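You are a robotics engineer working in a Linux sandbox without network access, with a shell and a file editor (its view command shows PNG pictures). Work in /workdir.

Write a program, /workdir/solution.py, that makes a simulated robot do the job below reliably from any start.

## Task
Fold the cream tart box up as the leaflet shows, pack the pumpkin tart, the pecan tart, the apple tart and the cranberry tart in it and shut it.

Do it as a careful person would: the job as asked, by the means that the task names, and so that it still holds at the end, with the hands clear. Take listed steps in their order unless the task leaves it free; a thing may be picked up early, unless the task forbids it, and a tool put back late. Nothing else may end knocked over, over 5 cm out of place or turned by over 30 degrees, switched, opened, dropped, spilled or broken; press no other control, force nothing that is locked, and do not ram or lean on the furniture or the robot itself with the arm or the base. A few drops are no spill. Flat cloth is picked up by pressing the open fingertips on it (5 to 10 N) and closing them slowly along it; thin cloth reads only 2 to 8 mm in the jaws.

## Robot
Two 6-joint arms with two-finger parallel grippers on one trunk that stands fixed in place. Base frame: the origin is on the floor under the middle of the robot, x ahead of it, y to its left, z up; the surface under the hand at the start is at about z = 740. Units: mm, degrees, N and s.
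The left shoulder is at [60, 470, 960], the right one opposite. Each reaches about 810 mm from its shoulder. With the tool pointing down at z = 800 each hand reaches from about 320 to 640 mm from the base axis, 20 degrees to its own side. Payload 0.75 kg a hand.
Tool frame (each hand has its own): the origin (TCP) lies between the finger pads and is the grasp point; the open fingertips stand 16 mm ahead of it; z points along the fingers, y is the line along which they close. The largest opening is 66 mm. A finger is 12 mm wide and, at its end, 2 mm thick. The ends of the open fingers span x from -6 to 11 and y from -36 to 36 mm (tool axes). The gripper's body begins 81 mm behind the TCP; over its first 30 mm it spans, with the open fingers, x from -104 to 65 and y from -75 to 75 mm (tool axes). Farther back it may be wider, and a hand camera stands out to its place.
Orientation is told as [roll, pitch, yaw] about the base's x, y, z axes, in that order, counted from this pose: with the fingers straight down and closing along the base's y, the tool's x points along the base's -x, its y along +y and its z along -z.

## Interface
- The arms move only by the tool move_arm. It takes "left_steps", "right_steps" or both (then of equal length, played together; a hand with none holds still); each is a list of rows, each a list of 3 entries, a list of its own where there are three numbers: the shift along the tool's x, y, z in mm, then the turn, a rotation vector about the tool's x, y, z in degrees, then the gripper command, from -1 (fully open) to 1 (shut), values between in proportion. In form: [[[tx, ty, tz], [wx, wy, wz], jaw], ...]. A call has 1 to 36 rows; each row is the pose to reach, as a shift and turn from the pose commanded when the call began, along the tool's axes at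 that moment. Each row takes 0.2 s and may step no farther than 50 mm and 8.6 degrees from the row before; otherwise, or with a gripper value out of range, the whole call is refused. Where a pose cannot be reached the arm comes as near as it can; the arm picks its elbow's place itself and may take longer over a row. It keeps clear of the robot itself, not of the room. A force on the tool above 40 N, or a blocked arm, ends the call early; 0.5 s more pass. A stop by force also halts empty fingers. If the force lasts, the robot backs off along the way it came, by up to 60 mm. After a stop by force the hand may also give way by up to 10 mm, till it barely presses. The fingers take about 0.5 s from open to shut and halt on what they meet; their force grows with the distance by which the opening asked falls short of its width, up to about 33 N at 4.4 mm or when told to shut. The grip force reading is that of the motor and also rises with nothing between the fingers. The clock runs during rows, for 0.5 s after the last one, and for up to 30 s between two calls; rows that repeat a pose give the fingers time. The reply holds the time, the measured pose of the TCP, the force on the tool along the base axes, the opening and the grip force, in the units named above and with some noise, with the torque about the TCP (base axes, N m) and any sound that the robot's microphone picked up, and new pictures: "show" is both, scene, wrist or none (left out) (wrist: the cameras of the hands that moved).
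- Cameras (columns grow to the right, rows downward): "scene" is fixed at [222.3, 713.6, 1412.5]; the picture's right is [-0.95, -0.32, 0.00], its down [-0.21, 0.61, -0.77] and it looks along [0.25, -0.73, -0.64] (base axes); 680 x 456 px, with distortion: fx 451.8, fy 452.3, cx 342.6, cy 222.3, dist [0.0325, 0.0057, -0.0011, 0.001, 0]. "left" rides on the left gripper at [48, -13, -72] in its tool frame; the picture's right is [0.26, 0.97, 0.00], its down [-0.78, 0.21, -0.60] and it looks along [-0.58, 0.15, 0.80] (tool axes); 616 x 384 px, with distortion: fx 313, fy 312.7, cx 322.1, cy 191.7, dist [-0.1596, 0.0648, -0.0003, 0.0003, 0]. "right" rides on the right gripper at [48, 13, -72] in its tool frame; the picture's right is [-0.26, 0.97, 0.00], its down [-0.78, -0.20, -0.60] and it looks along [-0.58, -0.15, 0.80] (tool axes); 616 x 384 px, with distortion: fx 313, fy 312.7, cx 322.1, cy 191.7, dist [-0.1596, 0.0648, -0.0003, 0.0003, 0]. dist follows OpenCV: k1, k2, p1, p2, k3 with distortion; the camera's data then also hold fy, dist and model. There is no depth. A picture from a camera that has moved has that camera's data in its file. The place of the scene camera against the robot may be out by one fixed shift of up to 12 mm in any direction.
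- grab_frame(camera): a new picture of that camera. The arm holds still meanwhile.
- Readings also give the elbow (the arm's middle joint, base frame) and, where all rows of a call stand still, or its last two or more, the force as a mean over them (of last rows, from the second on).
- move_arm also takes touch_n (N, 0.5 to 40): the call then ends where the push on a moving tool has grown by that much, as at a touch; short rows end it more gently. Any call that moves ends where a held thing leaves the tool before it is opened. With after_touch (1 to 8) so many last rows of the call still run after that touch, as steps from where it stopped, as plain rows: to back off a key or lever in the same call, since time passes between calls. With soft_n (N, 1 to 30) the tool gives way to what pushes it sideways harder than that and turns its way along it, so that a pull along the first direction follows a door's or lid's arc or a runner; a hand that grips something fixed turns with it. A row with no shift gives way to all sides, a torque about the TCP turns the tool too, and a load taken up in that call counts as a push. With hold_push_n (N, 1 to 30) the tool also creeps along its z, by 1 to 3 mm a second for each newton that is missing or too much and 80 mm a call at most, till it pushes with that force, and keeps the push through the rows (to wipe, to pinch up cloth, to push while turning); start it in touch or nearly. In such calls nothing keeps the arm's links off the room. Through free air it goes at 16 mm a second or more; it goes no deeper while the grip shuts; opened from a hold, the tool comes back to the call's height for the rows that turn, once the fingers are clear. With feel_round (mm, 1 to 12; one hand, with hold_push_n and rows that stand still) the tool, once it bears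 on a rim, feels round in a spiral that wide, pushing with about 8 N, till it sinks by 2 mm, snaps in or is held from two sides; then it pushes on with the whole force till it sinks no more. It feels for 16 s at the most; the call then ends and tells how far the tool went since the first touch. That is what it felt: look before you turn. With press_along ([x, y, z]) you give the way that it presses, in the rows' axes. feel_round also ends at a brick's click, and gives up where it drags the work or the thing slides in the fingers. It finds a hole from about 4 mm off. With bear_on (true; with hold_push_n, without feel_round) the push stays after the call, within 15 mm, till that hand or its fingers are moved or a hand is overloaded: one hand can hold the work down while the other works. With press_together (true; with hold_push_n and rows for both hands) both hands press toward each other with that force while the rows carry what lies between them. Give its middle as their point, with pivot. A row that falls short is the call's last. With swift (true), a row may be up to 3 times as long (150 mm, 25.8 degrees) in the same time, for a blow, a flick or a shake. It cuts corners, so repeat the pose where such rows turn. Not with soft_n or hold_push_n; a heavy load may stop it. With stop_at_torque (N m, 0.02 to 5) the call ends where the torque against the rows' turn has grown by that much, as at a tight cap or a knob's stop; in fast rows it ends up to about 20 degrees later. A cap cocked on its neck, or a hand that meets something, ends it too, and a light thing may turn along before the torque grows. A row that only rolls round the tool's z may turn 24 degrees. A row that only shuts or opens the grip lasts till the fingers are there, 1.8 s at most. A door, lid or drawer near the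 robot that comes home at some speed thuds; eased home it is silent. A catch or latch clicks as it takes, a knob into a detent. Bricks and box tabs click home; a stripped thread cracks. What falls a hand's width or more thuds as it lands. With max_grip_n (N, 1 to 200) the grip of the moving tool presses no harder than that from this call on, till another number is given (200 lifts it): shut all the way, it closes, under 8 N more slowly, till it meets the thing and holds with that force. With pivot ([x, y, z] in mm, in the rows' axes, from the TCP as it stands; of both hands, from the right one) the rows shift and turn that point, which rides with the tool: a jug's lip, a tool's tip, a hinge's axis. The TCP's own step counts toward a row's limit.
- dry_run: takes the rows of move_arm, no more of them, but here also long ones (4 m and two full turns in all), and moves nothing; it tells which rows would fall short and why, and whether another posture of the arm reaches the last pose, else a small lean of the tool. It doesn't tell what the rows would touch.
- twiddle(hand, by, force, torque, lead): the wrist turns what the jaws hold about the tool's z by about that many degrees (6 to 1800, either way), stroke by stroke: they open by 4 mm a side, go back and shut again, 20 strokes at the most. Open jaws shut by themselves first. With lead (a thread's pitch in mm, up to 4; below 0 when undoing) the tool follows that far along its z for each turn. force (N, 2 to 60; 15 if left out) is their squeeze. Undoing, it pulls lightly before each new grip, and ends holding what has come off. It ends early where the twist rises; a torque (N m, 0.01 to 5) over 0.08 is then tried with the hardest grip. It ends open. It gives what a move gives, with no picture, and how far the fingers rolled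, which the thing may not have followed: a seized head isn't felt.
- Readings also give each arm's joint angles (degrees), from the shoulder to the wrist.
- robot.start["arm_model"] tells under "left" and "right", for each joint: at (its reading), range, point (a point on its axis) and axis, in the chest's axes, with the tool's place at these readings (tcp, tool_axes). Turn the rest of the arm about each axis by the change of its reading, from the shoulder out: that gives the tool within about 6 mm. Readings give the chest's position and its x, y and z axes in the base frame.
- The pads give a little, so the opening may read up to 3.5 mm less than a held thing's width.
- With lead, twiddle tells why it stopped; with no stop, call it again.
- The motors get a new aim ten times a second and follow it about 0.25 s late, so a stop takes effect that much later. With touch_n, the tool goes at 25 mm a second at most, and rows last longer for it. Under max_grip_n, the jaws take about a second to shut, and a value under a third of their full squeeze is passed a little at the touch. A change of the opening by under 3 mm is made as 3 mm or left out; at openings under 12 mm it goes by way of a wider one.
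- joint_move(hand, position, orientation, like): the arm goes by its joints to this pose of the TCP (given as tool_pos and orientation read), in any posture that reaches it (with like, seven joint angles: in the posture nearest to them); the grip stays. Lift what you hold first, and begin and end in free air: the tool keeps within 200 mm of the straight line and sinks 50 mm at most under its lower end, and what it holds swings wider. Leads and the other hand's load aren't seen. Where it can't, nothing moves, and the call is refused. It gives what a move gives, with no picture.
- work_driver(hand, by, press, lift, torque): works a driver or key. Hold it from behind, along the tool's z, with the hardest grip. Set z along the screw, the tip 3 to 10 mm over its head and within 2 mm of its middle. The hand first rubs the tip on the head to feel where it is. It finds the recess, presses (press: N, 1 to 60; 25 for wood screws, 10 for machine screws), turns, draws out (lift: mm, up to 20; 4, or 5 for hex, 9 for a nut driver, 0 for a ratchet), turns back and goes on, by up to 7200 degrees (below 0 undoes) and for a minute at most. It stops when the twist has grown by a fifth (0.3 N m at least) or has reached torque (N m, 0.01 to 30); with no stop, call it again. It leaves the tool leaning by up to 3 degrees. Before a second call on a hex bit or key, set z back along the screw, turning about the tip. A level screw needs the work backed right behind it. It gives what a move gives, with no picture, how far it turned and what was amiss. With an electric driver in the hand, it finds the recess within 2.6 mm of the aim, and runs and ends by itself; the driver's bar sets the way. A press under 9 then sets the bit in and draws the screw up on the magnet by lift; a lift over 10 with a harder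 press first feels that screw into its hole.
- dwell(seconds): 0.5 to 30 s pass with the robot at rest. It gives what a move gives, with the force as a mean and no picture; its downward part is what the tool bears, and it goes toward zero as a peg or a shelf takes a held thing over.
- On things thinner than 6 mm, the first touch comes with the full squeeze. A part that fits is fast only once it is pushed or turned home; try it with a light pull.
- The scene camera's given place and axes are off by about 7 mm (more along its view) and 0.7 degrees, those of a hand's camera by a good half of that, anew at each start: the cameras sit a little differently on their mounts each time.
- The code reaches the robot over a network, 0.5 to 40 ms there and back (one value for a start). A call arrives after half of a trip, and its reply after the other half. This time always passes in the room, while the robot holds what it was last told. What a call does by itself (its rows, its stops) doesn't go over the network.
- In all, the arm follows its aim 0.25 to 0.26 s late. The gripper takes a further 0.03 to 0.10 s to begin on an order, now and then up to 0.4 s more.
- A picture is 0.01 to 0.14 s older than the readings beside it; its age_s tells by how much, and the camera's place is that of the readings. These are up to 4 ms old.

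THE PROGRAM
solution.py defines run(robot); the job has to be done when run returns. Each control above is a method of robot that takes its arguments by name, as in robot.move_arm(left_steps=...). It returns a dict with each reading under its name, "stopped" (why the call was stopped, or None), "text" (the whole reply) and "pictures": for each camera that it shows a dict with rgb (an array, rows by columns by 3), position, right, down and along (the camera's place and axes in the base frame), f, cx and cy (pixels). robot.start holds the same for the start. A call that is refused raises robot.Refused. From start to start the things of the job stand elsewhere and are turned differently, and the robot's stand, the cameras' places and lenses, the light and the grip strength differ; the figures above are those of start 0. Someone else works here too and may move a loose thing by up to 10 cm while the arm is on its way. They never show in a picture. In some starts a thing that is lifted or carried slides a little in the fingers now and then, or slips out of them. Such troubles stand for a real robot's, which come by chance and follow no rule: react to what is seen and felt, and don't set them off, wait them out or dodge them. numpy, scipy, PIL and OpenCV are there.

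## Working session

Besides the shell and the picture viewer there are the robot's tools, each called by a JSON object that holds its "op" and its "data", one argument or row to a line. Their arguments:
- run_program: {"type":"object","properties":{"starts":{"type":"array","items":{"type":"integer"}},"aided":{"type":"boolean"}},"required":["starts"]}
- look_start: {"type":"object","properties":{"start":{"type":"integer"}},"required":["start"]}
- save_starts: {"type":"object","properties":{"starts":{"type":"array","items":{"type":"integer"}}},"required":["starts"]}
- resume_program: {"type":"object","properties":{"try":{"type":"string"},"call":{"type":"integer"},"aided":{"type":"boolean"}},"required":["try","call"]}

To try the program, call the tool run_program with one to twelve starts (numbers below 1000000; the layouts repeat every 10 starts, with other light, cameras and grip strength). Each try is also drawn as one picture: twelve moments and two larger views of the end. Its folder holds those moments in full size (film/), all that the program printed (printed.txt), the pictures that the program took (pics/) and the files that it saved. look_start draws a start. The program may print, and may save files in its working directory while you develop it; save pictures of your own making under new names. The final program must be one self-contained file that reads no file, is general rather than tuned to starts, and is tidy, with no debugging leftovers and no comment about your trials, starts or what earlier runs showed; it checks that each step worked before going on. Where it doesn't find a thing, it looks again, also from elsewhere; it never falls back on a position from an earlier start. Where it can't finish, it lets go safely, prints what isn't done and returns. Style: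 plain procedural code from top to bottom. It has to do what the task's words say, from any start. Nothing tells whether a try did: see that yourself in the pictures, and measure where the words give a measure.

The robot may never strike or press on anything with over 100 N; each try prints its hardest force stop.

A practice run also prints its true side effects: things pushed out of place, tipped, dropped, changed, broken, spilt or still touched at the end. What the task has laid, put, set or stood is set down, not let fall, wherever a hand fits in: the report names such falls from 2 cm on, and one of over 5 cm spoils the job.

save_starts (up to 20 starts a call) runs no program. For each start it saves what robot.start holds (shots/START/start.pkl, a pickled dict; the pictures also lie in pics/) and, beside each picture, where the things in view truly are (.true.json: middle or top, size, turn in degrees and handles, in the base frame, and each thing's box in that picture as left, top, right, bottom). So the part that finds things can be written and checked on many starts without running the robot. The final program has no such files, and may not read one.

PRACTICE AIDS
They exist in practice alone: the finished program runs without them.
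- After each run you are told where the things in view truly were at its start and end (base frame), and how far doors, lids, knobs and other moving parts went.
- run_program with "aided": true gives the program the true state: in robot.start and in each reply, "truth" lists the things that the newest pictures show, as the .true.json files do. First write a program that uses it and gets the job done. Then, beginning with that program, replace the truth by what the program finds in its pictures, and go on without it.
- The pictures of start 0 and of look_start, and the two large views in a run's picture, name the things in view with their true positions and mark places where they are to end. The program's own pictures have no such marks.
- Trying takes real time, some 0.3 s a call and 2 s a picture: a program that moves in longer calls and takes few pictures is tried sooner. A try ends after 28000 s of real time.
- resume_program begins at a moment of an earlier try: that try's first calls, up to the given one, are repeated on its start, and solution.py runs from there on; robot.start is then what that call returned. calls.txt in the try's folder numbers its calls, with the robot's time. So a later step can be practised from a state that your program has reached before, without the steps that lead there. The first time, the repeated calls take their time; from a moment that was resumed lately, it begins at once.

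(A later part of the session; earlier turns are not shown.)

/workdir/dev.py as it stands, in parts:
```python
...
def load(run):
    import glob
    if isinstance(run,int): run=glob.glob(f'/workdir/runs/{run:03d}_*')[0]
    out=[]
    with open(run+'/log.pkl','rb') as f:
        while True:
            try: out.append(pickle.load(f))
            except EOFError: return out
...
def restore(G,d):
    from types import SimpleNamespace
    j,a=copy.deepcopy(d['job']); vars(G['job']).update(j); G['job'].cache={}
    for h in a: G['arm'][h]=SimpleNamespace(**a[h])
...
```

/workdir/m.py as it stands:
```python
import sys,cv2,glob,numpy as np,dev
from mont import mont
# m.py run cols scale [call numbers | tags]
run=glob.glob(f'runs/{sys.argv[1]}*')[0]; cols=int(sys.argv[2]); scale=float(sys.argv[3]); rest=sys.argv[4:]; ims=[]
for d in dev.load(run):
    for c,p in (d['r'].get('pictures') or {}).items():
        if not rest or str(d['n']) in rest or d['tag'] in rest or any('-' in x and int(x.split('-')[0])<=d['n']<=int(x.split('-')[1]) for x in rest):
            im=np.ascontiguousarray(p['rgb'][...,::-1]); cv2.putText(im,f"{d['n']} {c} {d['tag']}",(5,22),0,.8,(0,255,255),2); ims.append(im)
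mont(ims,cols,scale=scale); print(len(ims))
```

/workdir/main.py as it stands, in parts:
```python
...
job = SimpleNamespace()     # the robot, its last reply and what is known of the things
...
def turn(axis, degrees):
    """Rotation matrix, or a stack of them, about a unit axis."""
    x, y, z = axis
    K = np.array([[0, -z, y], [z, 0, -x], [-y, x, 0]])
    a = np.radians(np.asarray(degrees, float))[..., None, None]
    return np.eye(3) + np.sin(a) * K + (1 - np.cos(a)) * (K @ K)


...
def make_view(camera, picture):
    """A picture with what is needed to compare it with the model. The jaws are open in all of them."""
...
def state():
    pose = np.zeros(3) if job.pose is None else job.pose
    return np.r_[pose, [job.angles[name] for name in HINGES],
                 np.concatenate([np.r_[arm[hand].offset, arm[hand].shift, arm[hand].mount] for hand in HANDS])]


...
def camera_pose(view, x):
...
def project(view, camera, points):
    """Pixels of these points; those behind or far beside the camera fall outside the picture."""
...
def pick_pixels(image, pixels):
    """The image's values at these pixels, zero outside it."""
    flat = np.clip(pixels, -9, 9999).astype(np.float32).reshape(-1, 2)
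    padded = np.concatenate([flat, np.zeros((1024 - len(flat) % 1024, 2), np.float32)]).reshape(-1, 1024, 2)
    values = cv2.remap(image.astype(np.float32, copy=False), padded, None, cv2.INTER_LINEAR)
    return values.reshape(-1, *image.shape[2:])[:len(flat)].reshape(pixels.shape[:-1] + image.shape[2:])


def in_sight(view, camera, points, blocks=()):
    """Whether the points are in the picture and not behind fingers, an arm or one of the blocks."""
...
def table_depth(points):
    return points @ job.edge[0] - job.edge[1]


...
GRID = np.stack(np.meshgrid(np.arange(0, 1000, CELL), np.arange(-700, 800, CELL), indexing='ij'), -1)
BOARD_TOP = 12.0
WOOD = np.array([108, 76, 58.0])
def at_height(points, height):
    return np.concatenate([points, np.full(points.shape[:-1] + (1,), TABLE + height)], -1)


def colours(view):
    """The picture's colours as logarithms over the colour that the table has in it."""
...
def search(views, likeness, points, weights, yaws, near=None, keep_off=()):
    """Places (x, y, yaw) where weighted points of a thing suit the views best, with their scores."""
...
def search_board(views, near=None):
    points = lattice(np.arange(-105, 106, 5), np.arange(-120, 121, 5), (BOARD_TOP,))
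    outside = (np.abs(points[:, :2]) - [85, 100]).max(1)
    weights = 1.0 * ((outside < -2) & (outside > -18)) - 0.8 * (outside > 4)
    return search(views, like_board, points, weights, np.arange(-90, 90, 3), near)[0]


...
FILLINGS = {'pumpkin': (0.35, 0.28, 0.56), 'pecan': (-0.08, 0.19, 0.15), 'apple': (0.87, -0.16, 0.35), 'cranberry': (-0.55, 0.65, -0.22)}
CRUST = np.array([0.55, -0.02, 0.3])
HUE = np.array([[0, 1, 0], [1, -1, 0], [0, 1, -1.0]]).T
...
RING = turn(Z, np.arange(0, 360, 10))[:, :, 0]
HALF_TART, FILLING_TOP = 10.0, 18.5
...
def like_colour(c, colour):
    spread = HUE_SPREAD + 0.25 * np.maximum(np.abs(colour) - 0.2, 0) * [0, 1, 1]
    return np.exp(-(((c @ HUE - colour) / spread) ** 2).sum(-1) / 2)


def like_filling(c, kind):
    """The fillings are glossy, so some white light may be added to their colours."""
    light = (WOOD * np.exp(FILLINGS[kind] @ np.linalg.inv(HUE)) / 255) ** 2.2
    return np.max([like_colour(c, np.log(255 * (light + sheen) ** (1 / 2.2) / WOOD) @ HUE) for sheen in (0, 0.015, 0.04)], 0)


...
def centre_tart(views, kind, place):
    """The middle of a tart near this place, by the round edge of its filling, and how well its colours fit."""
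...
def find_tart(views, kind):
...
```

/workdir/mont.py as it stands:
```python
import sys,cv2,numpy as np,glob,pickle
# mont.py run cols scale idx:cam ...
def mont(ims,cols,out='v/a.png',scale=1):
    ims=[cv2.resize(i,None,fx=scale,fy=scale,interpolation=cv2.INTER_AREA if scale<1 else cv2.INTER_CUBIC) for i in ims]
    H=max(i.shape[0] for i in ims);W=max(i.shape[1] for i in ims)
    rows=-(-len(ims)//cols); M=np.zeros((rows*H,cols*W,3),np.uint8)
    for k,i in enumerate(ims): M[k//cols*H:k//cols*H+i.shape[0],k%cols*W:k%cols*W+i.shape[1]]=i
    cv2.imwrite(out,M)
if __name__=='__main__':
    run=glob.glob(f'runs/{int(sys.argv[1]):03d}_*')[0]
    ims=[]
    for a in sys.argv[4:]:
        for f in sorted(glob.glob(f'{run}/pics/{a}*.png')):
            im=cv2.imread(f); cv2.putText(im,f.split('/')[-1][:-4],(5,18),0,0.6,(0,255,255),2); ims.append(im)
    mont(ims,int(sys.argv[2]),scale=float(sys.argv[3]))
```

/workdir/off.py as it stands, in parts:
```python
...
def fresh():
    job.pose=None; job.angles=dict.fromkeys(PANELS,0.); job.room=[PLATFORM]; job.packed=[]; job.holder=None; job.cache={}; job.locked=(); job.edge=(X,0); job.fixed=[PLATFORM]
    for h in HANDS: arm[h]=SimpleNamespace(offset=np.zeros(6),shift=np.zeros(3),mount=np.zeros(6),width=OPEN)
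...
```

```bash
cd /workdir && cat > t49.py <<'E'
import sys,glob,re
for pre in sys.argv[1:]:
  for run in sorted(glob.glob(f'runs/{pre}*')):
    T=open(run+'/out.txt').read().split('\n'); out=[]; on=False
    for l in T:
        if re.match(r'\d+ fold the front wall',l): on=True
        if re.match(r'\d+ lift the lid flap',l): break
        if not on: continue
        g=lambda k:(re.search(r'\b'+k+r' (-?\d+)(/-?\d+)?',l) or [0,'.',None])
        v=lambda k:(g(k)[2] or g(k)[1]).strip('/')
        if re.match(r'\d+ roll',l): out.append('||')
        elif 'hold' in l: out.append(f"h({v('FW')},{v('WT')},{v('IW')})")
        elif 'rolled' in l: out.append(f"R({v('FW')},{v('WT')},{v('IW')})")
        elif 'clicks' in l and 'DONE' not in l: out.append('c'+l.split()[1])
        elif 'Trying' in l: out.append('X')
    print(run[5:].replace('_start','/'),' '.join(out)[:230])
E
python t49.py 089 090 091; sed -n '/^12 /,/^13 /p' runs/090_start61/out.txt | cut -c1-170
```

```text
089/40 h(.,106,16) || R(88,71,91) c2
089/41 h(8,100,36) || R(89,71,92) c2
089/42 h(6,100,34) || R(89,42,104) c0 R(.,75,104) c2
089/43 h(8,97,34) || R(89,51,104) c0 R(.,75,104) c2
089/44 X h(9,117,16) || R(89,53,105) c2
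089/45 X h(5,96,36) || R(89,.,109) c0 R(.,76,103) c2
089/46 h(4,93,39) || R(89,62,100) c2
089/47 h(.,91,38) || R(89,83,81) c2
089/48 h(.,90,34) || R(89,85,79) c0 R(.,77,.) c0 R(.,77,102) c0 R(.,77,102) c0
089/49 h(.,91,37) h(-0,26,14) h(-0,28,15) h(0,29,16)
089/56 h(6,99,38) || R(89,75,89) c2
089/58 h(.,72,40) || R(89,.,105) c0 R(89,59,107) c0 R(89,60,109) c0 X
090/60 h(.,90,40) || R(90,98,60) c0 R(90,79,100) c2
090/61 h(10,96,39) || R(89,87,76) c2
090/62 h(6,102,38) || R(89,84,80) c2
090/63 h(6,92,38) || R(89,88,73) c2
090/64 h(18,43,.) h(14,62,.) h(0,98,.) || R(89,97,63) c2
090/65 h(5,100,35) || R(89,79,86) c2
090/66 h(.,107,26) || R(89,98,61) c2
090/67 h(.,108,17) || R(89,95,66) c0 R(89,81,86) c2
090/68 h(46,19,9) h(4,110,14) || R(89,53,101) c2
090/69 h(8,98,38) || X R(89,98,61) c0 R(90,80,99) c0
090/73 h(8,101,33) || X R(89,98,61) c2
090/78 h(4,117,10) || R(89,97,62) c2
091/60 h(.,112,22) || R(89,98,62) c2
091/63 h(.,101,23) || R(89,98,61) c0 R(89,77,92) c2
091/81 h(9,113,16) || R(89,98,61) c2
091/82 h(.,76,62) || R(89,81,84) c0 R(89,63,102) c0 R(89,62,105) c0 R(89,62,104) c0 R(89,63,106) c0 R(89,63,106) c0 R(89,62,104) c0 R(89,62,106) c0 R(89,63,106) c0 R(89,62,104) c0 R(89,62,104) c0 R(89,62,105) c0
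091/84 h(35,20,21) h(29,33,21) h(84,56,70) || R(89,62,98) c0 R(89,55,109) X R(89,54,109) c0 R(89,55,110) c0 R(89,55,111) c0 R(89,54,109) c0 R(89,54,111) c0 R(89,55,109) c0 R(89,54,111) c0 R(89,55,111) c0 R(89,55,111) c0
091/85 h(.,102,34) || R(89,92,69) c2
091/86 
091/87 h(9,28,112) || X R(90,.,132) c0 R(90,48,120) c0 R(90,48,119) c0 R(90,49,123) c0 R(90,49,120) c0 R(90,48,120) c0 R(90,49,122) c0 R(90,48,119) c0 R(90,48,120) c0
091/88 h(.,80,40) || R(88,80,82) c0 R(89,68,101) c0 R(89,66,101) c0 R(89,66,103) c0 R(89,68,105) c0 R(89,65,102) c0 R(89,68,105) c0 R(89,67,103) c0 R(89,66,102) c0 R(89,66,103) c0 R(89,65,102) c0 R(89,65,101) c0
091/89 h(.,97,34) || R(89,82,84) c0 R(90,80,99) c0
091/90 h(.,80,55) || R(3,25,68) c0 R(3,24,66) c0 R(3,24,66) c0 R(89,50,115) c0 R(89,55,111) c0 R(89,55,112) c0 R(89,55,111) c0 R(89,55,111) c0 R(89,55,111) c0 R(89,55,112) c0 X
091/93 h(35,29,7) h(31,45,7) h(11,73,9) || X R(57,21,100) c0 R(41,28,98) c0 R(60,6,58) c0 R(62,11,.) c0 R(54,15,.) c0 R(42,21,104) c0
12 roll the inner wall in and lock it n 443 t 713
   carry [400.5 135.2 -17.1] [380. -25.   6.] n 443
   look 2 [380.7 -24.8   6.1] err [ 1.4  0.4 -0. ]  n 460
   hand right cost 0.0 clear 18 posture 0 n 460
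      r tips [-132   16] [-69  32] want [-133   16] [-69  32] F [1 2] [-1 18] box [-2.  0.  0.] FW 33 WT 54 IW 25 LS 79 RS 79 LFE 86 RFE 86 472
      r tips [-122   15] [-59  31] want [-121   16] [-57  32] F [-3  1] [-2 18] box [-2.  0.  0.] FW 33 WT 54 IW 25 LS 79 RS 79 LFE 86 RFE 86 474
      r tips [-108   31] [-47  56] want [-109   31] [-48  56] F [ 3 -2] [ 0 19] box [-2.  0.  0.] FW 54 WT 54 IW 25 LS 79 RS 79 LFE 86 RFE 86 476
      r tips [-96  38] [-41  74] want [-96  39] [-41  75] F [ 0 -4] [-1 19] box [-2.  1.  0.] FW 72 WT 54 IW 25 LS 79 RS 79 LFE 86 RFE 86 478
      r tips [-84  41] [-36  87] want [-84  42] [-36  88] F [-3  2] [ 0 19] box [-2.  1.  0.] FW 90 WT 49 IW 25 LS 79 RS 80 LFE 99 RFE 100 480
      r tips [-83  43] [-48  76] want [-84  42] [-49  75] F [-2  3] [ 0 19] box [-2.  1.  0.] FW 91 WT 48 IW 25 LS 79 RS 82 LFE 98 RFE 98 482
      r tips [-82  47] [-66  62] want [-84  46] [-67  62] F [-1  2] [ 0 20] box [-2.  1.  0.] FW 91 WT 48 IW 25 LS 79 RS 81 LFE 100 RFE 99 484
      r tips [-82  41] [-65  58] want [-84  37] [-67  53] F [-3 11] [-2 18] box [-2.  1.  0.] FW 91 WT 50 IW 34 LS 79 RS 82 LFE 99 RFE 98 486
      r tips [-85  30] [-57  44] want [-85  32] [-56  47] F [-3  3] [ 0 20] box [-2.  1.  0.] FW 88 WT 83 IW 36 LS 79 RS 88 LFE 90 RFE 90 488
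      r tips [-85  26] [-51  39] want [-85  27] [-51  40] F [-3  3] [ 0 20] box [-2.  1.  0.] FW 86 WT 80 IW 43 LS 79 RS 88 LFE 89 RFE 89 490
      r tips [-84  24] [-53  33] want [-85  23] [-52  32] F [-2  4] [-1 19] box [-2.  1.  0.] FW 88 WT 85 IW 48 LS 79 RS 88 LFE 90 RFE 89 492
      r tips [-84  23] [-56  27] want [-85  21] [-56  25] F [0 4] [-2 19] box [-2.  1.  0.] FW 88 WT 85 IW 60 LS 79 RS 88 LFE 90 RFE 89 494
      r tips [-84  18] [-64  19] want [-85  18] [-64  19] F [0 2] [ 0 20] box [-2.  1.  0.] FW 89 WT 87 IW 76 LS 79 RS 89 LFE 90 RFE 90 496
      rolled [-1.6  0.9  0.2] FW 89 WT 87 IW 76 RS 89 n 497
      clicks 2 n 506
   look 4 [381. -24.   6.] err [ 0.6  0.2 -0.2] FW 91/90 WT 91/79! IW 87/100! LS 89/89 LFE 81/90! RS 88/89 RFE 81/90! n 523
13 lift the lid flap n 523 t 810
```

```bash
cd /workdir && cat > t50.py <<'E'
from off import *
import sys,re
np.set_printoptions(precision=0,suppress=True,linewidth=220)
for pre in sys.argv[1:]:
  for run in sorted(glob.glob(f'runs/{pre}*')):
    T=open(run+'/out.txt').read().split('\n'); out=[]; on=False; pose=None
    for l in T:
        if re.match(r'\d+ lift the inner wall',l): on=True
        if re.match(r'\d+ fold the front wall',l): break
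        m=re.search(r'look \d \[([^\]]*)\]',l)
        if m: new=np.array(m.group(1).split(),float)
        if on and 'hand ' in l and 'cost' in l: out.append(f"| {l.split()[1][0]} c{l.split()[3]} @{pose}"); act=True
        elif on and 'Trying' in l: out.append('X')
        elif on and m and out and act:
            act=False; g=lambda k:(re.search(r'\b'+k+r' (-?\d+)/(-?\d+)',l) or [0,0,'.'])[2]
            out.append(f"slid {((new-pose)*[1,1,0])@turn(Z,pose[2])[:,:2]} WT {g('WT')} IW {g('IW')}")
        if m: pose=new
    print(run[5:].replace('_start','/'),' '.join(out).replace('. ',' ').replace('.]',']')[:230])
E
python t50.py 089 090 091; python m.py 091_start86 4 0.6 70-95
```

```text
089/40 | l c0.0 @[382 124 -18] slid [1 9] WT 2 IW .
089/41 | l c0.0 @[379 124 -19] slid [ 2 10] WT 0 IW 23
089/42 | l c0.0 @[379 123 -18] slid [ 0 10] WT 1 IW 20
089/43 | l c0.0 @[359 126 -18] slid [0 9] WT 0 IW 21
089/44 | l c0.0 @[379 148  -6] X slid [-1  3] WT  IW 8
089/45 | l c0.0 @[340 149   6] slid [-2 12] WT 2 IW 21
089/46 | l c0.0 @[360 149   6] slid [-1 14] WT 0 IW 22
089/47 | l c0.0 @[380 148  -6] slid [-1 12] WT 1 IW 24
089/48 | l c2.0 @[338 175  18] slid [-4 15] WT 0 IW 21
089/49 | l c0.0 @[402 126 -18] slid [-2 25] WT 0 IW 18
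089/56 | l c0.0 @[362 147   6] slid [-2 13] WT 0 IW 22
089/58 | l c0.0 @[320 175   6] slid [14 11] WT 0 IW 22
090/60 | l c0.0 @[399 126 -18] slid [ 8 13] WT -0 IW 0 | l c0.0 @[410 136 -19] slid [ 3 18] WT 1 IW 24
090/61 | l c0.0 @[399 126 -18] slid [-0  9] WT 1 IW 24
090/62 | l c0.0 @[378 129 -18] slid [ 0 10] WT 0 IW 24
090/63 | l c0.0 @[359 124 -18] slid [-0  9] WT 0 IW 22
090/64 | r c0.0 @[380 -25  42] slid [ 8 30] WT 8 IW .
090/65 | l c4.0 @[340 150   6] X slid [-2  6] WT  IW 5 | l c4.0 @[337 156   6] slid [ 1 14] WT 2 IW 21
090/66 | l c4.0 @[359 147   6] slid [ 1 13] WT 0 IW  | l c2.0 @[359 160   5] X slid [-2 10] WT  IW 15
090/67 | l c0.0 @[380 151  -6] slid [ 8 11] WT 2 IW 8
090/68 | l c2.0 @[340 174  18] slid [2 4] WT 0 IW 6
090/69 | l c0.0 @[403 125 -18] slid [-2  8] WT 0 IW 25
090/73 | l c0.0 @[359 125 -18] slid [ 1 10] WT 1 IW 20
090/78 | l c8.0 @[340 177  18] slid [-1 25] WT 7 IW .
091/60 | l c0.0 @[400 127 -18] slid [-6 23] WT 3 IW 11
091/63 | l c4.0 @[360  99 -19] slid [-0 14] WT 1 IW 13
091/81 | r c4.0 @[380  21 -19] slid [ 2 10] WT 0 IW .
091/82 | l c0.0 @[402 124 -18] slid [ 4 12] WT 0 IW 3 | l c0.0 @[409 134 -20] slid [ 1 10] WT 3 IW 31
091/84 | r c0.0 @[380 -25  42] slid [ 9 16] WT 5 IW 20
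091/85 | l c4.0 @[360 150   6] slid [ 2 11] WT 0 IW  | l c4.0 @[361 161   5] slid [ 3 15] WT -0 IW 20
091/86 
091/87 | l c0.0 @[400 150  -6] slid [4 8] WT -0 IW  | l c0.0 @[405 158  -6] slid [ 3 11] WT 1 IW 31
091/88 | l c0.0 @[341 151   6] slid [ 0 19] WT -0 IW 0 | l c0.0 @[338 170   6] slid [ 6 18] WT 0 IW 23
091/89 | l c0.0 @[401 126 -18] slid [ 3 17] WT 6 IW 21
091/90 | l c0.0 @[402 126 -18] slid [0 8] WT 2 IW 1 | l c0.0 @[405 134 -18] slid [ 5 14] WT 4 IW 30
091/93 | r c0.0 @[342   2  53] slid [ 7 20] WT 3 IW .
8
```

View /workdir/v/a.png

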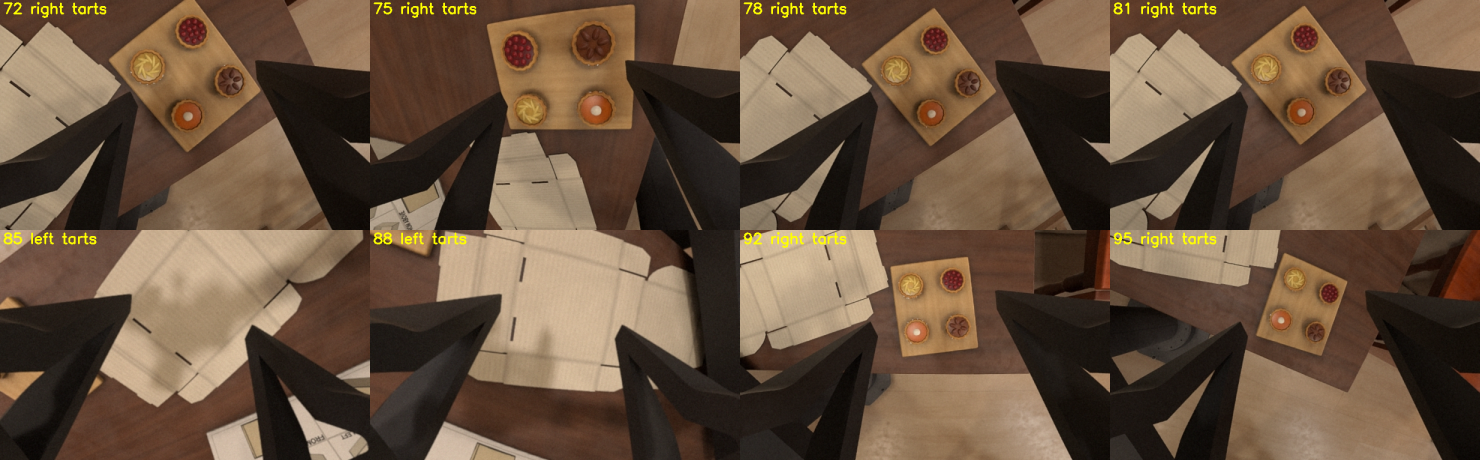

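```bash
cd /workdir && sed -n 1,99p src/g_pack.py
```

```text
# ---------------------------------------------------------------- the tarts

# Colours over that of the table, as logarithms: green, red less green, green less blue.
FILLINGS = {'pumpkin': (0.35, 0.28, 0.56), 'pecan': (-0.08, 0.19, 0.15), 'apple': (0.87, -0.16, 0.35), 'cranberry': (-0.55, 0.65, -0.22)}
CRUST = np.array([0.55, -0.02, 0.3])
HUE = np.array([[0, 1, 0], [1, -1, 0], [0, 1, -1.0]]).T
HUE_SPREAD = np.array([0.45, 0.07, 0.13])
RING = turn(Z, np.arange(0, 360, 10))[:, :, 0]
HALF_TART, FILLING_TOP = 10.0, 18.5
SLOTS = np.array([(x, y, 2 * CARD + HALF_TART) for y in (32, -29) for x in (31, -31)])
TART_LEANS = (0, 10, -10, 20, -20, 28, -28, 35, -35, 42, -42)


def like_colour(c, colour):
    spread = HUE_SPREAD + 0.25 * np.maximum(np.abs(colour) - 0.2, 0) * [0, 1, 1]
    return np.exp(-(((c @ HUE - colour) / spread) ** 2).sum(-1) / 2)


def like_filling(c, kind):
    """The fillings are glossy, so some white light may be added to their colours."""
    light = (WOOD * np.exp(FILLINGS[kind] @ np.linalg.inv(HUE)) / 255) ** 2.2
    return np.max([like_colour(c, np.log(255 * (light + sheen) ** (1 / 2.2) / WOOD) @ HUE) for sheen in (0, 0.015, 0.04)], 0)


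def in_frame(pose, points):
    Q, t = frame(pose)
    return (points - t) @ Q


def support(place):
    """Height over the table of what lies under this place."""
    if (np.abs(in_frame(job.pose, at_height(place, 0))[:2]) < 80).all():
        return 2 * CARD
    return BOARD_TOP * (np.abs(in_frame(job.board, at_height(place, 0))[:2]) < [90, 105]).all()


def centre_tart(views, kind, place):
    """The middle of a tart near this place, by the round edge of its filling, and how well its colours fit."""
    height, walls = support(place), box_blocks()
    across = (CRUST - FILLINGS[kind]) / HUE_SPREAD ** 2
    across /= across @ (CRUST - FILLINGS[kind])

    def rings(view, places, radii):
        points = at_height(places, height + FILLING_TOP)[..., None, None, :] + np.array(radii)[:, None, None] * RING
        return pick_pixels(colours(view), project(view, camera_pose(view, state()), points))

    def shown(view):
        return in_sight(view, camera_pose(view, state()), at_height(place, height + FILLING_TOP) + 24 * RING, walls)

    for spacing in (2, 0.7, 0.25):
        places, score = place + lattice(np.arange(-5, 6), np.arange(-5, 6))[:, :2] * spacing, np.zeros(121)
        for view in views:
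            crust = np.clip((rings(view, places, (17, 18.5, 21.5, 23)) @ HUE - FILLINGS[kind]) @ across, 0, 1)
            score += ([-1, -1, 1, 1] @ crust) @ shown(view)
        place = places[score.argmax()]
    seen = np.array([shown(view) for view in views])
    fits = np.array([[like_filling(rings(view, place, (9, 12, 15)), kind).mean(0),
                      like_colour(rings(view, place, (22, 23.5)), CRUST).max(0)] for view in views])
    fit = (fits * seen[:, None]).sum((0, 2)).min() / max(seen.sum(), 1)
    return at_height(place, height + HALF_TART), fit * (seen.any(0).mean() > 0.6)


def find_tart(views, kind):
    disc = lattice(np.arange(-33, 34, 3), np.arange(-33, 34, 3))
    radius, found = np.hypot(*disc[:, :2].T), []
    weights = 3.0 * ((radius > 6) & (radius < 18)) - ((radius > 24) & (radius < 33))
    for height in (FILLING_TOP + BOARD_TOP, FILLING_TOP + CARD):
        for pose, _ in search(views, lambda c: (2 * like_filling(c, kind) - 0.8) * not_robot(c), disc + height * Z, weights, [0]):
            found.append(centre_tart(views, kind, pose[:2]))
    return max(found, key=lambda f: f[1])


def rim_shows(view, middle):
    """Whether a tart's rim runs all round this place; from close by, the hand's shadow spoils the colours."""
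    points = middle + (FILLING_TOP - HALF_TART) * Z + np.arange(17, 27.1, 0.7)[:, None, None] * RING
    across = pick_pixels(colours(view), project(view, camera_pose(view, state()), points))
    return np.percentile(np.abs(across[2:] - across[:-2]).max((0, 2)), 12) > 0.2


def view_from_above(hand, target, distances, turned):
    """A photo as steeply down on the target as the arm manages, from the side given by turned where there is a choice."""
    qs = viewpoints(hand, target, distances)
    if not len(qs):
        raise Trouble(f'the {hand} arm finds no place to look from')
    p, R = forward(hand, qs)
    sight = unit(p + R @ job.first_views[hand].place - target)
    return photo_from(hand, qs[(sight @ unit(Z + 0.3 * turn(Z, turned) @ X) - np.abs(qs - joints(hand)).max(1) / 1500).argmax()])


def nearest_hand(point):
    return min(HANDS, key=lambda hand: np.linalg.norm(point - SHOULDER[hand]))


def look_for_tarts(kinds):
    """Find the board and these tarts, looking first where each was last seen and then farther around."""
    views = []
    for kind in kinds:
```

```bash
cd /workdir && cat off.py; cat t43.py | head -30; grep -n "^def colours" -B3 -A32 src/*.py | cut -d- -f3- | cut -c1-190; grep -n "^def search(" -A32 src/d_find.py | cut -c1-190
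```

```text
import numpy as np, cv2, dev, glob, pickle, time, copy
import main as M
from main import *
from mont import mont
def fresh():
    job.pose=None; job.angles=dict.fromkeys(PANELS,0.); job.room=[PLATFORM]; job.packed=[]; job.holder=None; job.cache={}; job.locked=(); job.edge=(X,0); job.fixed=[PLATFORM]
    for h in HANDS: arm[h]=SimpleNamespace(offset=np.zeros(6),shift=np.zeros(3),mount=np.zeros(6),width=OPEN)
def views_of(L,pred=lambda d:True):
    out=[]
    for d in L:
        if 'left_tool_pos' in d['r']: job.reply=d['r']
        for c,p in (d['r'].get('pictures') or {}).items():
            if pred(d): v=make_view(c,p); v.d=d; out.append(v)
    return out
def draw(v,x,without=(),k=1,label=''):
    im=cv2.resize(np.ascontiguousarray(v.rgb[...,::-1]).astype(np.uint8),None,fx=k,fy=k,interpolation=cv2.INTER_CUBIC)
    e=outline_in(v,x,without); o,c=seek_edges(v,e,2)
    for p,cl,cr in zip(e.pixels,c,e.crisp): cv2.circle(im,tuple(np.round(((p+.5)*k-.5)*8).astype(int)),int(8*(1+k/3)),((0,200,0) if cr else (255,128,0)) if cl>.5 else ((0,0,255) if cr else (255,0,255)),-1,cv2.LINE_AA,3)
    cv2.putText(im,f"{v.d['n'] if hasattr(v,'d') else ''} {label}",(5,22),0,.7,(0,255,255),2)
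    return im
def truepose(L):
    for d in L:
        for t in d['r'].get('truth') or []:
            if t['name']=='cream tart box': return np.array([*t['centre'][:2],t['yaw']],float)
def truth_of(L):
    T={}
    for d in L:
        for t in d['r'].get('truth') or []: T[t['name']]=t
    return T
from off import *
import sys
np.set_printoptions(precision=1,suppress=True,linewidth=200)
AB=lambda n:''.join(w[0] for w in n.split()).upper()
def looks(run,want=lambda ranges:True):
    """yields (n, ranges, wide, views, truth angles) with the job restored"""
    fresh(); L=dev.load(run); s=[d for d in L if d['tag']=='surveyed']
    if not s: return
    dev.restore(vars(M),s[0])
    for i,d in enumerate(L):
        if d['call']=='mark' and d['tag']=='look':
            dev.restore(vars(M),d); ranges,wide=job.asked
            if not want(ranges or {}): continue
            V=[]; T=None
            for e in L[i+1:]:
                if e['tag']!='look' or e['call']=='mark': break
                if 'left_tool_pos' in e['r']: job.reply=e['r']
                for c,p in (e['r'].get('pictures') or {}).items():
                    v=make_view(c,p); v.d=e; V.append(v); T=e['things']
            if V: yield d['n'],ranges,wide,V,{n:T['cream tart box '+n]['now'] for n in HINGES if 'cream tart box '+n in T}
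if __name__=='__main__':
    run=glob.glob(f'runs/{sys.argv[1]}*')[0]; n0=int(sys.argv[2])
    for n,ranges,wide,V,A in looks(run,lambda r:bool(r)):
        if n<=n0<=V[-1].d['n']:
            print(n,ranges,wide,len(V),{k:round(job.angles[k]) for k in ranges})
            x,u=fit_box(V,ranges,wide); print(*[f'{AB(k)} {x[ANGLES][HINGES.index(k)]:.0f}/{A[k]:.0f}' for k in ranges],'merit',merit(V,x))
            ims=[draw(v,x,k=2) for v in V[:2]]
            t=x.copy()
            for k in ranges: t[ANGLES.start+HINGES.index(k)]=A[k]
            t,_=refine(V,t,t,box_spread({},3),(3,2)); print('true merit',merit(V,t),*[f'{AB(k)} {t[ANGLES][HINGES.index(k)]:.0f}' for k in ranges])
    return np.concatenate([points, np.full(points.shape[:-1] + (1,), TABLE + height)], -1)


src/d_find.py:15:def colours(view):
    """The picture's colours as logarithms over the colour that the table has in it."""
    if not hasattr(view, 'colours'):
        camera, points = camera_pose(view, state()), at_height(GRID[45:125:2, 40:200:2].reshape(-1, 2), 0)
        logs = np.log(cv2.GaussianBlur(view.rgb, (0, 0), 0.8) + 5)
        seen = pick_pixels(logs, project(view, camera, points))[in_sight(view, camera, points)]
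        table = np.log(WOOD)
        for reach in (0.5, 0.35, 0.25, 0.25):
            away = seen - table
            near = (np.abs(away[:, 1]) < reach) & (np.ptp(away, axis=1) < reach / 2)
            table = np.median(seen[near], 0) if near.sum() > 20 else table
        view.colours = (logs - table).astype(np.float32)
    return view.colours


def not_robot(c):
    return (c[..., 0] > -0.3) | (c[..., 2] - c[..., 0] < 0.3)


def like_card(c):
    return np.clip((c[..., 2] - 0.55) / 0.2, -1, 1) * not_robot(c)


def like_board(c):
    tests = (c[..., 1] - 0.35, 2 * (c[..., 1] - c[..., 2] - 0.03), 2 * (c[..., 0] - c[..., 1] + 0.22))
    return np.clip(np.min(tests, 0) / 0.08, -1, 1) * not_robot(c)


def like_table(c):
    wood = (np.abs(c[..., 1] + 0.1) < 0.5) & (np.abs(c[..., 0] - c[..., 1]) < 0.09) & (np.abs(c[..., 2] - c[..., 1]) < 0.12)
    return np.where(wood, 1.0, -1.0) * not_robot(c)


58:def search(views, likeness, points, weights, yaws, near=None, keep_off=()):
59-    """Places (x, y, yaw) where weighted points of a thing suit the views best, with their scores."""
60-    level = np.round(points[:, 2] / 20).astype(int)
61-    layers = {k: plan_view(views, likeness, points[level == k, 2].mean()) for k in set(level)}
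62-    scores = np.zeros((len(yaws),) + GRID.shape[:2], np.float32)
63-    for score, yaw in zip(scores, yaws):
64-        cells = np.round((points @ turn(Z, yaw).T)[:, :2] / CELL).astype(int)
65-        for k, layer in layers.items():
66-            corner = np.minimum(cells[level == k].min(0), 0)
67-            kernel = np.zeros(np.maximum(cells[level == k].max(0), 0) - corner + 1, np.float32)
68-            np.add.at(kernel, tuple((cells[level == k] - corner).T), weights[level == k] / np.abs(weights).sum())
69-            score += cv2.filter2D(layer, -1, kernel, anchor=(int(-corner[1]), int(-corner[0])), borderType=cv2.BORDER_CONSTANT)
70-    if near is not None:
71-        scores[:, np.linalg.norm(GRID - near[:2], axis=-1) > 180] = -1
72-    scores[:, distance(at_height(GRID, 0), keep_off) < 0] = -1
73-    found = []
74-    for _ in range(3):
75-        k, i, j = np.unravel_index(scores.argmax(), scores.shape)
76-        found.append((np.r_[GRID[i, j], yaws[k]], scores[k, i, j]))
77-        scores[max(k - 3, 0):k + 4, max(i - 4, 0):i + 5, max(j - 4, 0):j + 5] = -1
78-    return found
79-
80-
81-def lattice(xs, ys, zs=(0,)):
82-    return np.stack(np.meshgrid(xs, ys, zs), -1).reshape(-1, 3).astype(float)
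83-
84-
85-def card_points(angles, spacing):
86-    """Points all over the card, in the box's frame."""
87-    flat, points = lattice(np.arange(-126, 127, spacing), np.arange(-183, 328, spacing)), []
88-    for (R, t), panel in zip(folded(angles).values(), PANELS.values()):
89-        inward = np.cross(Z, np.roll(panel.outline, -1, 0) - panel.outline)
90-        points.append(t + flat[(flat @ inward.T >= (panel.outline * inward).sum(1)).all(1)] @ R.T)
```

```bash
cd /workdir && cat > t51.py <<'E'
from off import *
import sys
np.set_printoptions(precision=2,suppress=True,linewidth=200)
# first tart look of a run: colours of each tart in each view
def first_tarts(run):
    fresh(); L=dev.load(run); i=[i for i,d in enumerate(L) if d['call']=='mark' and d['tag']=='tarts']
    if not i: return None
    dev.restore(vars(M),L[i[0]]); V=[]; T={}
    for e in L[:i[0]]:
        for t in e['r'].get('truth') or []: T[t['name']]=t
    for e in L[i[0]+1:]:
        if e['tag']!='tarts' or e['call']=='mark': break
        if 'left_tool_pos' in e['r']: job.reply=e['r']
        for c,p in (e['r'].get('pictures') or {}).items(): v=make_view(c,p); v.d=e; V.append(v)
        for t in e['r'].get('truth') or []: T[t['name']]=t
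    return V,T
if __name__=='__main__':
  for run in sys.argv[1:]:
    V,T=first_tarts(glob.glob(f'runs/{run}*')[0]); print(run,len(V),job.board,T['serving board']['centre'])
    b,f=search_board(V[:2],job.board); print('board',b,f); job.board=b
    for kind in FILLINGS:
        m,fit=find_tart(V[:2],kind); print(kind,m,'fit %.2f'%fit,'err',m-T[kind+' tart']['centre'],'model',FILLINGS[kind])
        m,fit=centre_tart(V[:2],kind,np.array(T[kind+' tart']['centre'][:2],float)); print('   at truth',m,'%.2f'%fit)
        for v in V[:2]:
            r=lambda radii: pick_pixels(colours(v),project(v,camera_pose(v,state()),at_height(m[:2],BOARD_TOP+FILLING_TOP)+np.array(radii)[:,None,None]*RING))
            print('     fill',np.median(r((9,12,15))@HUE,(0,1)),'%.2f'%like_filling(r((9,12,15)),kind).mean(),'crust',np.median(r((22,23.5))@HUE,(0,1)),'%.2f'%like_colour(r((22,23.5)),CRUST).max(0).mean(),'table',np.exp(np.log(cv2.GaussianBlur(v.rgb,(0,0),.8)+5)[0,0]-colours(v)[0,0]))
E
python t51.py 091_start86 090_start66; grep -n "^WOOD" src/*.py
```

```text
091_start86 8 [ 588. -124.  -36.] [590.0, -121.0, 746.0]
board [ 588. -124.  -36.] 0.3149646
pumpkin [ 524.7 -134.   762. ] fit 0.23 err [-1.3 -1.   0. ] model (0.35, 0.28, 0.56)
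   at truth [ 524.85 -133.7   762.  ] 0.23
     fill [-0.48  0.51  0.65] 0.03 crust [-0.3   0.2   0.35] 0.01 table [138.94 111.09  83.66]
     fill [0.37 0.3  0.54] 0.44 crust [0.51 0.02 0.32] 0.67 table [85.63 57.73 42.97]
pecan [ 783.1 -387.1  750. ] fit 0.07 err [ 189.1 -202.1  -12. ] model (-0.08, 0.19, 0.15)
   at truth [ 595.75 -185.95  762.  ] 0.38
     fill [-0.73  0.27  0.02] 0.18 crust [-0.2   0.18  0.33] 0.01 table [138.94 111.09  83.66]
     fill [-0.22  0.23  0.16] 0.58 crust [0.47 0.03 0.36] 0.78 table [85.63 57.73 42.97]
apple [587.3  -57.75 762.  ] fit 0.34 err [ 2.3  -0.75  0.  ] model (0.87, -0.16, 0.35)
   at truth [587.25 -57.7  762.  ] 0.34
     fill [ 0.35 -0.01  0.34] 0.06 crust [-0.05  0.16  0.36] 0.03 table [138.94 111.09  83.66]
     fill [ 0.94 -0.17  0.36] 0.89 crust [0.58 0.01 0.37] 0.77 table [85.63 57.73 42.97]
cranberry [ 655.3 -110.   762. ] fit 0.47 err [ 2.3 -1.   0. ] model (-0.55, 0.65, -0.22)
   at truth [ 655.25 -110.05  762.  ] 0.47
     fill [-1.12  0.76 -0.22] 0.40 crust [-0.02  0.16  0.32] 0.03 table [138.94 111.09  83.66]
     fill [-0.52  0.64 -0.24] 0.83 crust [ 0.62 -0.    0.32] 0.91 table [85.63 57.73 42.97]
090_start66 2 [ 588. -124.  -36.] [590.0, -121.0, 746.0]
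board [ 594. -118.  -36.] 0.64164
pumpkin [ 526.  -132.7  762. ] fit 0.44 err [0.  0.3 0. ] model (0.35, 0.28, 0.56)
   at truth [ 526.   -132.75  762.  ] 0.44
     fill [0.14 0.38 0.65] 0.39 crust [0.32 0.07 0.4 ] 0.41 table [113.18  77.89  61.64]
     fill [0.37 0.31 0.52] 0.49 crust [0.53 0.04 0.34] 0.72 table [102.03  67.76  51.63]
pecan [ 596.  -185.3  762. ] fit 0.61 err [ 2.  -0.3  0. ] model (-0.08, 0.19, 0.15)
   at truth [ 596.25 -185.25  762.  ] 0.61
     fill [-0.14  0.16  0.07] 0.73 crust [0.37 0.06 0.37] 0.52 table [113.18  77.89  61.64]
     fill [-0.18  0.24  0.16] 0.59 crust [0.5  0.04 0.38] 0.71 table [102.03  67.76  51.63]
apple [587.55 -57.3  762.  ] fit 0.75 err [ 2.55 -0.3   0.  ] model (0.87, -0.16, 0.35)
   at truth [587.45 -57.45 762.  ] 0.74
     fill [ 0.88 -0.14  0.36] 0.84 crust [0.48 0.03 0.39] 0.74 table [113.18  77.89  61.64]
     fill [ 0.87 -0.16  0.35] 0.91 crust [0.52 0.02 0.38] 0.75 table [102.03  67.76  51.63]
cranberry [ 655.55 -109.75  762.  ] fit 0.81 err [ 2.55 -0.75  0.  ] model (-0.55, 0.65, -0.22)
   at truth [ 655.45 -109.7   762.  ] 0.81
     fill [-0.55  0.61 -0.19] 0.79 crust [0.52 0.03 0.35] 0.81 table [113.18  77.89  61.64]
     fill [-0.52  0.65 -0.24] 0.83 crust [0.61 0.01 0.33] 0.90 table [102.03  67.76  51.63]
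src/d_find.py:8:WOOD = np.array([108, 76, 58.0])
```

```bash
cd /workdir && sed -n '1,14p;48,57p' src/d_find.py | cut -c1-170; grep -n "^def table_depth" -A6 src/*.py | cut -c1-190; sed -n '/^def survey/,/^def place_box/p' src/d_find.py | cut -c1-190 | head -75; grep -n "colours(" src/*.py | cut -c1-120
```

```text
# ---------------------------------------------------------------- finding things on the table

CELL = 6.0
GRID = np.stack(np.meshgrid(np.arange(0, 1000, CELL), np.arange(-700, 800, CELL), indexing='ij'), -1)
BOARD_TOP = 12.0
WOOD = np.array([108, 76, 58.0])


def at_height(points, height):
    return np.concatenate([points, np.full(points.shape[:-1] + (1,), TABLE + height)], -1)


def plan_view(views, likeness, height, behind=()):
    """What the views show at this height above the table: for each cell, from -1 (unlike) to 1 (like)."""
    points, total, count = at_height(GRID, height), 0, 0
    for view in views:
        camera = camera_pose(view, state())
        value = pick_pixels(likeness(colours(view)), project(view, camera, points)) * in_sight(view, camera, points, behind)
        total, count = total + value, count + np.abs(value)
    return (total / (count + 0.5)).astype(np.float32)


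src/c_see.py:133:def table_depth(points):
src/c_see.py-134-    return points @ job.edge[0] - job.edge[1]
src/c_see.py-135-
src/c_see.py-136-
src/c_see.py-137-def outline_in(view, x, without=()):
src/c_see.py-138-    """The edges that this view should show, each with its pixel and the way from the card across it."""
src/c_see.py-139-    camera, (Q, origin) = camera_pose(view, x), frame(x[POSE])
def survey(views):
    """Find the blank, the leaflet, the board and the table's edge, and calibrate the arms."""
    for _ in range(4):
        views = views + overview()
        job.pose = search_box(views, np.arange(-180, 180, 4))[0][0]
        job.room = [PLATFORM] + leaflet_blocks(search_leaflet(views)[0])
        close = calibrate()
        if close:
            break
        views = []
    else:
        raise Trouble('the flat blank was not found')
    views = close + views
    leaflet, job.board = leaflet_blocks(search_leaflet(views)[0]), search_board(views)[0]
    job.fixed = [PLATFORM] + leaflet
    job.room = job.fixed + [board_block(job.board)]
    job.edge = search_table_edge(views, [(R, middle, half + 5) for R, middle, half in job.room[1:] + box_blocks()])


def box_spread(ranges, moved):
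    spread = np.zeros(len(state()))
    spread[POSE] = moved, moved, moved / 2
    spread[ANGLES] = [np.ptp(ranges[name]) / 3 if name in ranges else 2.5 * (job.angles[name] != 0 and name not in job.locked)
                      for name in HINGES]
    return spread


def settle_box(views, start, ranges):
    """The best fit of the box's place near this state, by the panels whose hinges are known, with its merit."""
    fits = []
    for view in views:
        view.slip = np.zeros(6)
    view = max(views, key=lambda v: outline_in(v, start, ranges).crisp.sum())
    for _, guess in [(0, np.zeros(3))] + slide_outline([view], start, [0, 1, 2], (20, 20, 9), (2, 2, 1.5), ranges):
        x = np.r_[start[POSE] + guess, start[3:]]
        x, _ = refine(views, x, x, box_spread({}, 15), (6, 4, 3), ranges)
        fits.append((merit(views, x, ranges), x))
    return max(fits, key=lambda fit: fit[0])


def place_box(views, prior, ranges, wide):
src/d_find.py:15:def colours(view):
src/d_find.py:53:        value = pick_pixels(likeness(colours(view)), project(view, camera, points)) * in_sight(view, ca
src/g_pack.py:47:        return pick_pixels(colours(view), project(view, camera_pose(view, state()), points))
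src/g_pack.py:78:    across = pick_pixels(colours(view), project(view, camera_pose(view, state()), points))
```

```bash
cd /workdir && cat > t52.py <<'E'
from off import *
import sys
S=[]
for run in sorted(glob.glob('runs/089*')+glob.glob('runs/09[01]*')):
    fresh(); L=dev.load(run)
    for d in L:
        if 'job' in d: dev.restore(vars(M),d)
        if 'left_tool_pos' in d['r']: job.reply=d['r']
        if d['tag'] in ('peek',) or (d['tag']=='look' and d['n']%5): continue
        for c,p in (d['r'].get('pictures') or {}).items():
            if d['tag'].startswith('s') and d['tag'][1:].isdigit() and not 16<=int(d['tag'][1:])<=21: continue
            v=make_view(c,p); camera,points=camera_pose(v,state()),at_height(GRID[45:125:2,40:200:2].reshape(-1,2),0)
            logs=np.log(cv2.GaussianBlur(v.rgb,(0,0),.8)+5); ok=in_sight(v,camera,points)
            S.append(dict(run=run[5:],n=d['n'],tag=d['tag'],cam=c,seen=pick_pixels(logs,project(v,camera,points))[ok].astype(np.float32),depth=table_depth(points)[ok],pts=points[ok]))
pickle.dump(S,open('v/tables.pkl','wb')); print(len(S))
E
time python t52.py; cat > t53.py <<'E'
from off import *
np.set_printoptions(precision=2,suppress=True,linewidth=200)
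S=pickle.load(open('v/tables.pkl','rb'))
def old(s):
    seen=s['seen']; table=np.log(WOOD)
    for reach in (0.5,0.35,0.25,0.25):
        away=seen-table; near=(np.abs(away[:,1])<reach)&(np.ptp(away,axis=1)<reach/2)
        table=np.median(seen[near],0) if near.sum()>20 else table
    return table
E=np.array([old(s)@HUE for s in S]); print('wood',np.log(WOOD)@HUE)
for q in (0,1,5,25,50,75,95,99,100): print(q,np.percentile(E,q,axis=0))
for s,e in zip(S,E):
    if e[1]<.27 or e[0]>4.65 or e[0]<3.8: print(s['run'],s['n'],s['tag'],s['cam'],e,len(s['seen']),(s['depth']>10).sum())
E
python t53.py | head -60
```

```text
1992
wood [4.33 0.35 0.27]
0 [3.82 0.14 0.1 ]
1 [3.98 0.21 0.16]
5 [4.07 0.26 0.2 ]
25 [4.2  0.34 0.25]
50 [4.29 0.37 0.28]
75 [4.39 0.4  0.3 ]
95 [4.54 0.43 0.33]
99 [4.72 0.51 0.36]
100 [4.99 0.54 0.41]
089_start40 35  left [4.76 0.28 0.41] 846 846
089_start40 260 look right [4.06 0.27 0.27] 603 521
089_start40 725 look right [4.48 0.18 0.28] 756 698
089_start42 520 look left [4.8  0.18 0.26] 565 486
089_start43 51  right [4.64 0.24 0.13] 618 618
089_start44 17  left [4.76 0.35 0.2 ] 1709 1709
089_start44 990 look left [4.67 0.32 0.19] 674 635
089_start45 20  left [4.57 0.27 0.18] 1501 1501
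089_start45 29  left [4.66 0.28 0.17] 2177 2177
089_start45 240 look left [4.65 0.24 0.29] 577 568
089_start45 770 look left [4.75 0.25 0.16] 498 493
089_start46 17  left [4.52 0.26 0.19] 1678 1678
089_start46 29  left [4.55 0.26 0.17] 2390 2390
089_start46 625 look left [4.71 0.21 0.29] 741 467
089_start46 830 s16 right [4.7  0.3  0.18] 583 306
089_start47 17  left [4.54 0.26 0.15] 1175 1175
089_start47 790 tarts right [4.4  0.26 0.19] 880 799
089_start47 824 s17 right [4.49 0.26 0.17] 265 225
089_start47 857 s18 right [4.49 0.25 0.19] 471 396
089_start47 922 s20 right [4.51 0.16 0.24] 786 642
089_start48 38  left [4.67 0.31 0.16] 1715 1715
089_start56 385 look left [4.82 0.15 0.27] 633 614
089_start56 565 look left [4.44 0.27 0.25] 1460 993
089_start56 770 look left [4.49 0.17 0.29] 1181 1141
089_start58 17  left [4.54 0.22 0.17] 403 403
089_start58 29  left [4.46 0.26 0.18] 952 952
090_start60 0  left [4.26 0.25 0.22] 1307 1307
090_start60 4  left [4.22 0.26 0.22] 1637 1637
090_start60 7  left [4.24 0.25 0.2 ] 1382 1382
090_start60 17  left [4.22 0.25 0.2 ] 1121 1121
090_start60 20  left [4.08 0.26 0.22] 1098 1098
090_start60 23  left [4.51 0.18 0.35] 1070 1070
090_start60 26  left [4.27 0.24 0.21] 2005 2005
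090_start60 29  left [4.21 0.23 0.2 ] 592 592
090_start60 32  left [4.24 0.25 0.21] 1399 1399
090_start60 35  left [4.18 0.26 0.22] 857 857
090_start60 38  left [4.18 0.22 0.18] 563 563
090_start60 41  left [4.26 0.25 0.21] 2088 2088
090_start60 330 look left [4.21 0.24 0.2 ] 1890 1757
090_start60 485 look left [4.18 0.22 0.2 ] 1248 1192
090_start60 515 look left [4.23 0.22 0.21] 1436 1391
090_start60 771 s16 left [4.51 0.24 0.18] 1087 1087
090_start60 800 look left [4.2  0.26 0.21] 1641 1550
090_start60 830 look left [4.14 0.25 0.21] 1479 1399
090_start60 839 s17 left [4.25 0.24 0.2 ] 1210 1210
090_start60 890 look left [4.18 0.26 0.22] 1497 1439
090_start60 931 s20 right [4.4  0.25 0.2 ] 338 295
090_start60 1040 look left [4.22 0.25 0.21] 1143 1107
090_start60 1090 look left [4.29 0.25 0.2 ] 1515 1434
090_start60 1185 look left [4.1  0.26 0.23] 1420 1354
real	0m56.778s
user	0m39.517s
sys	0m3.241s
```

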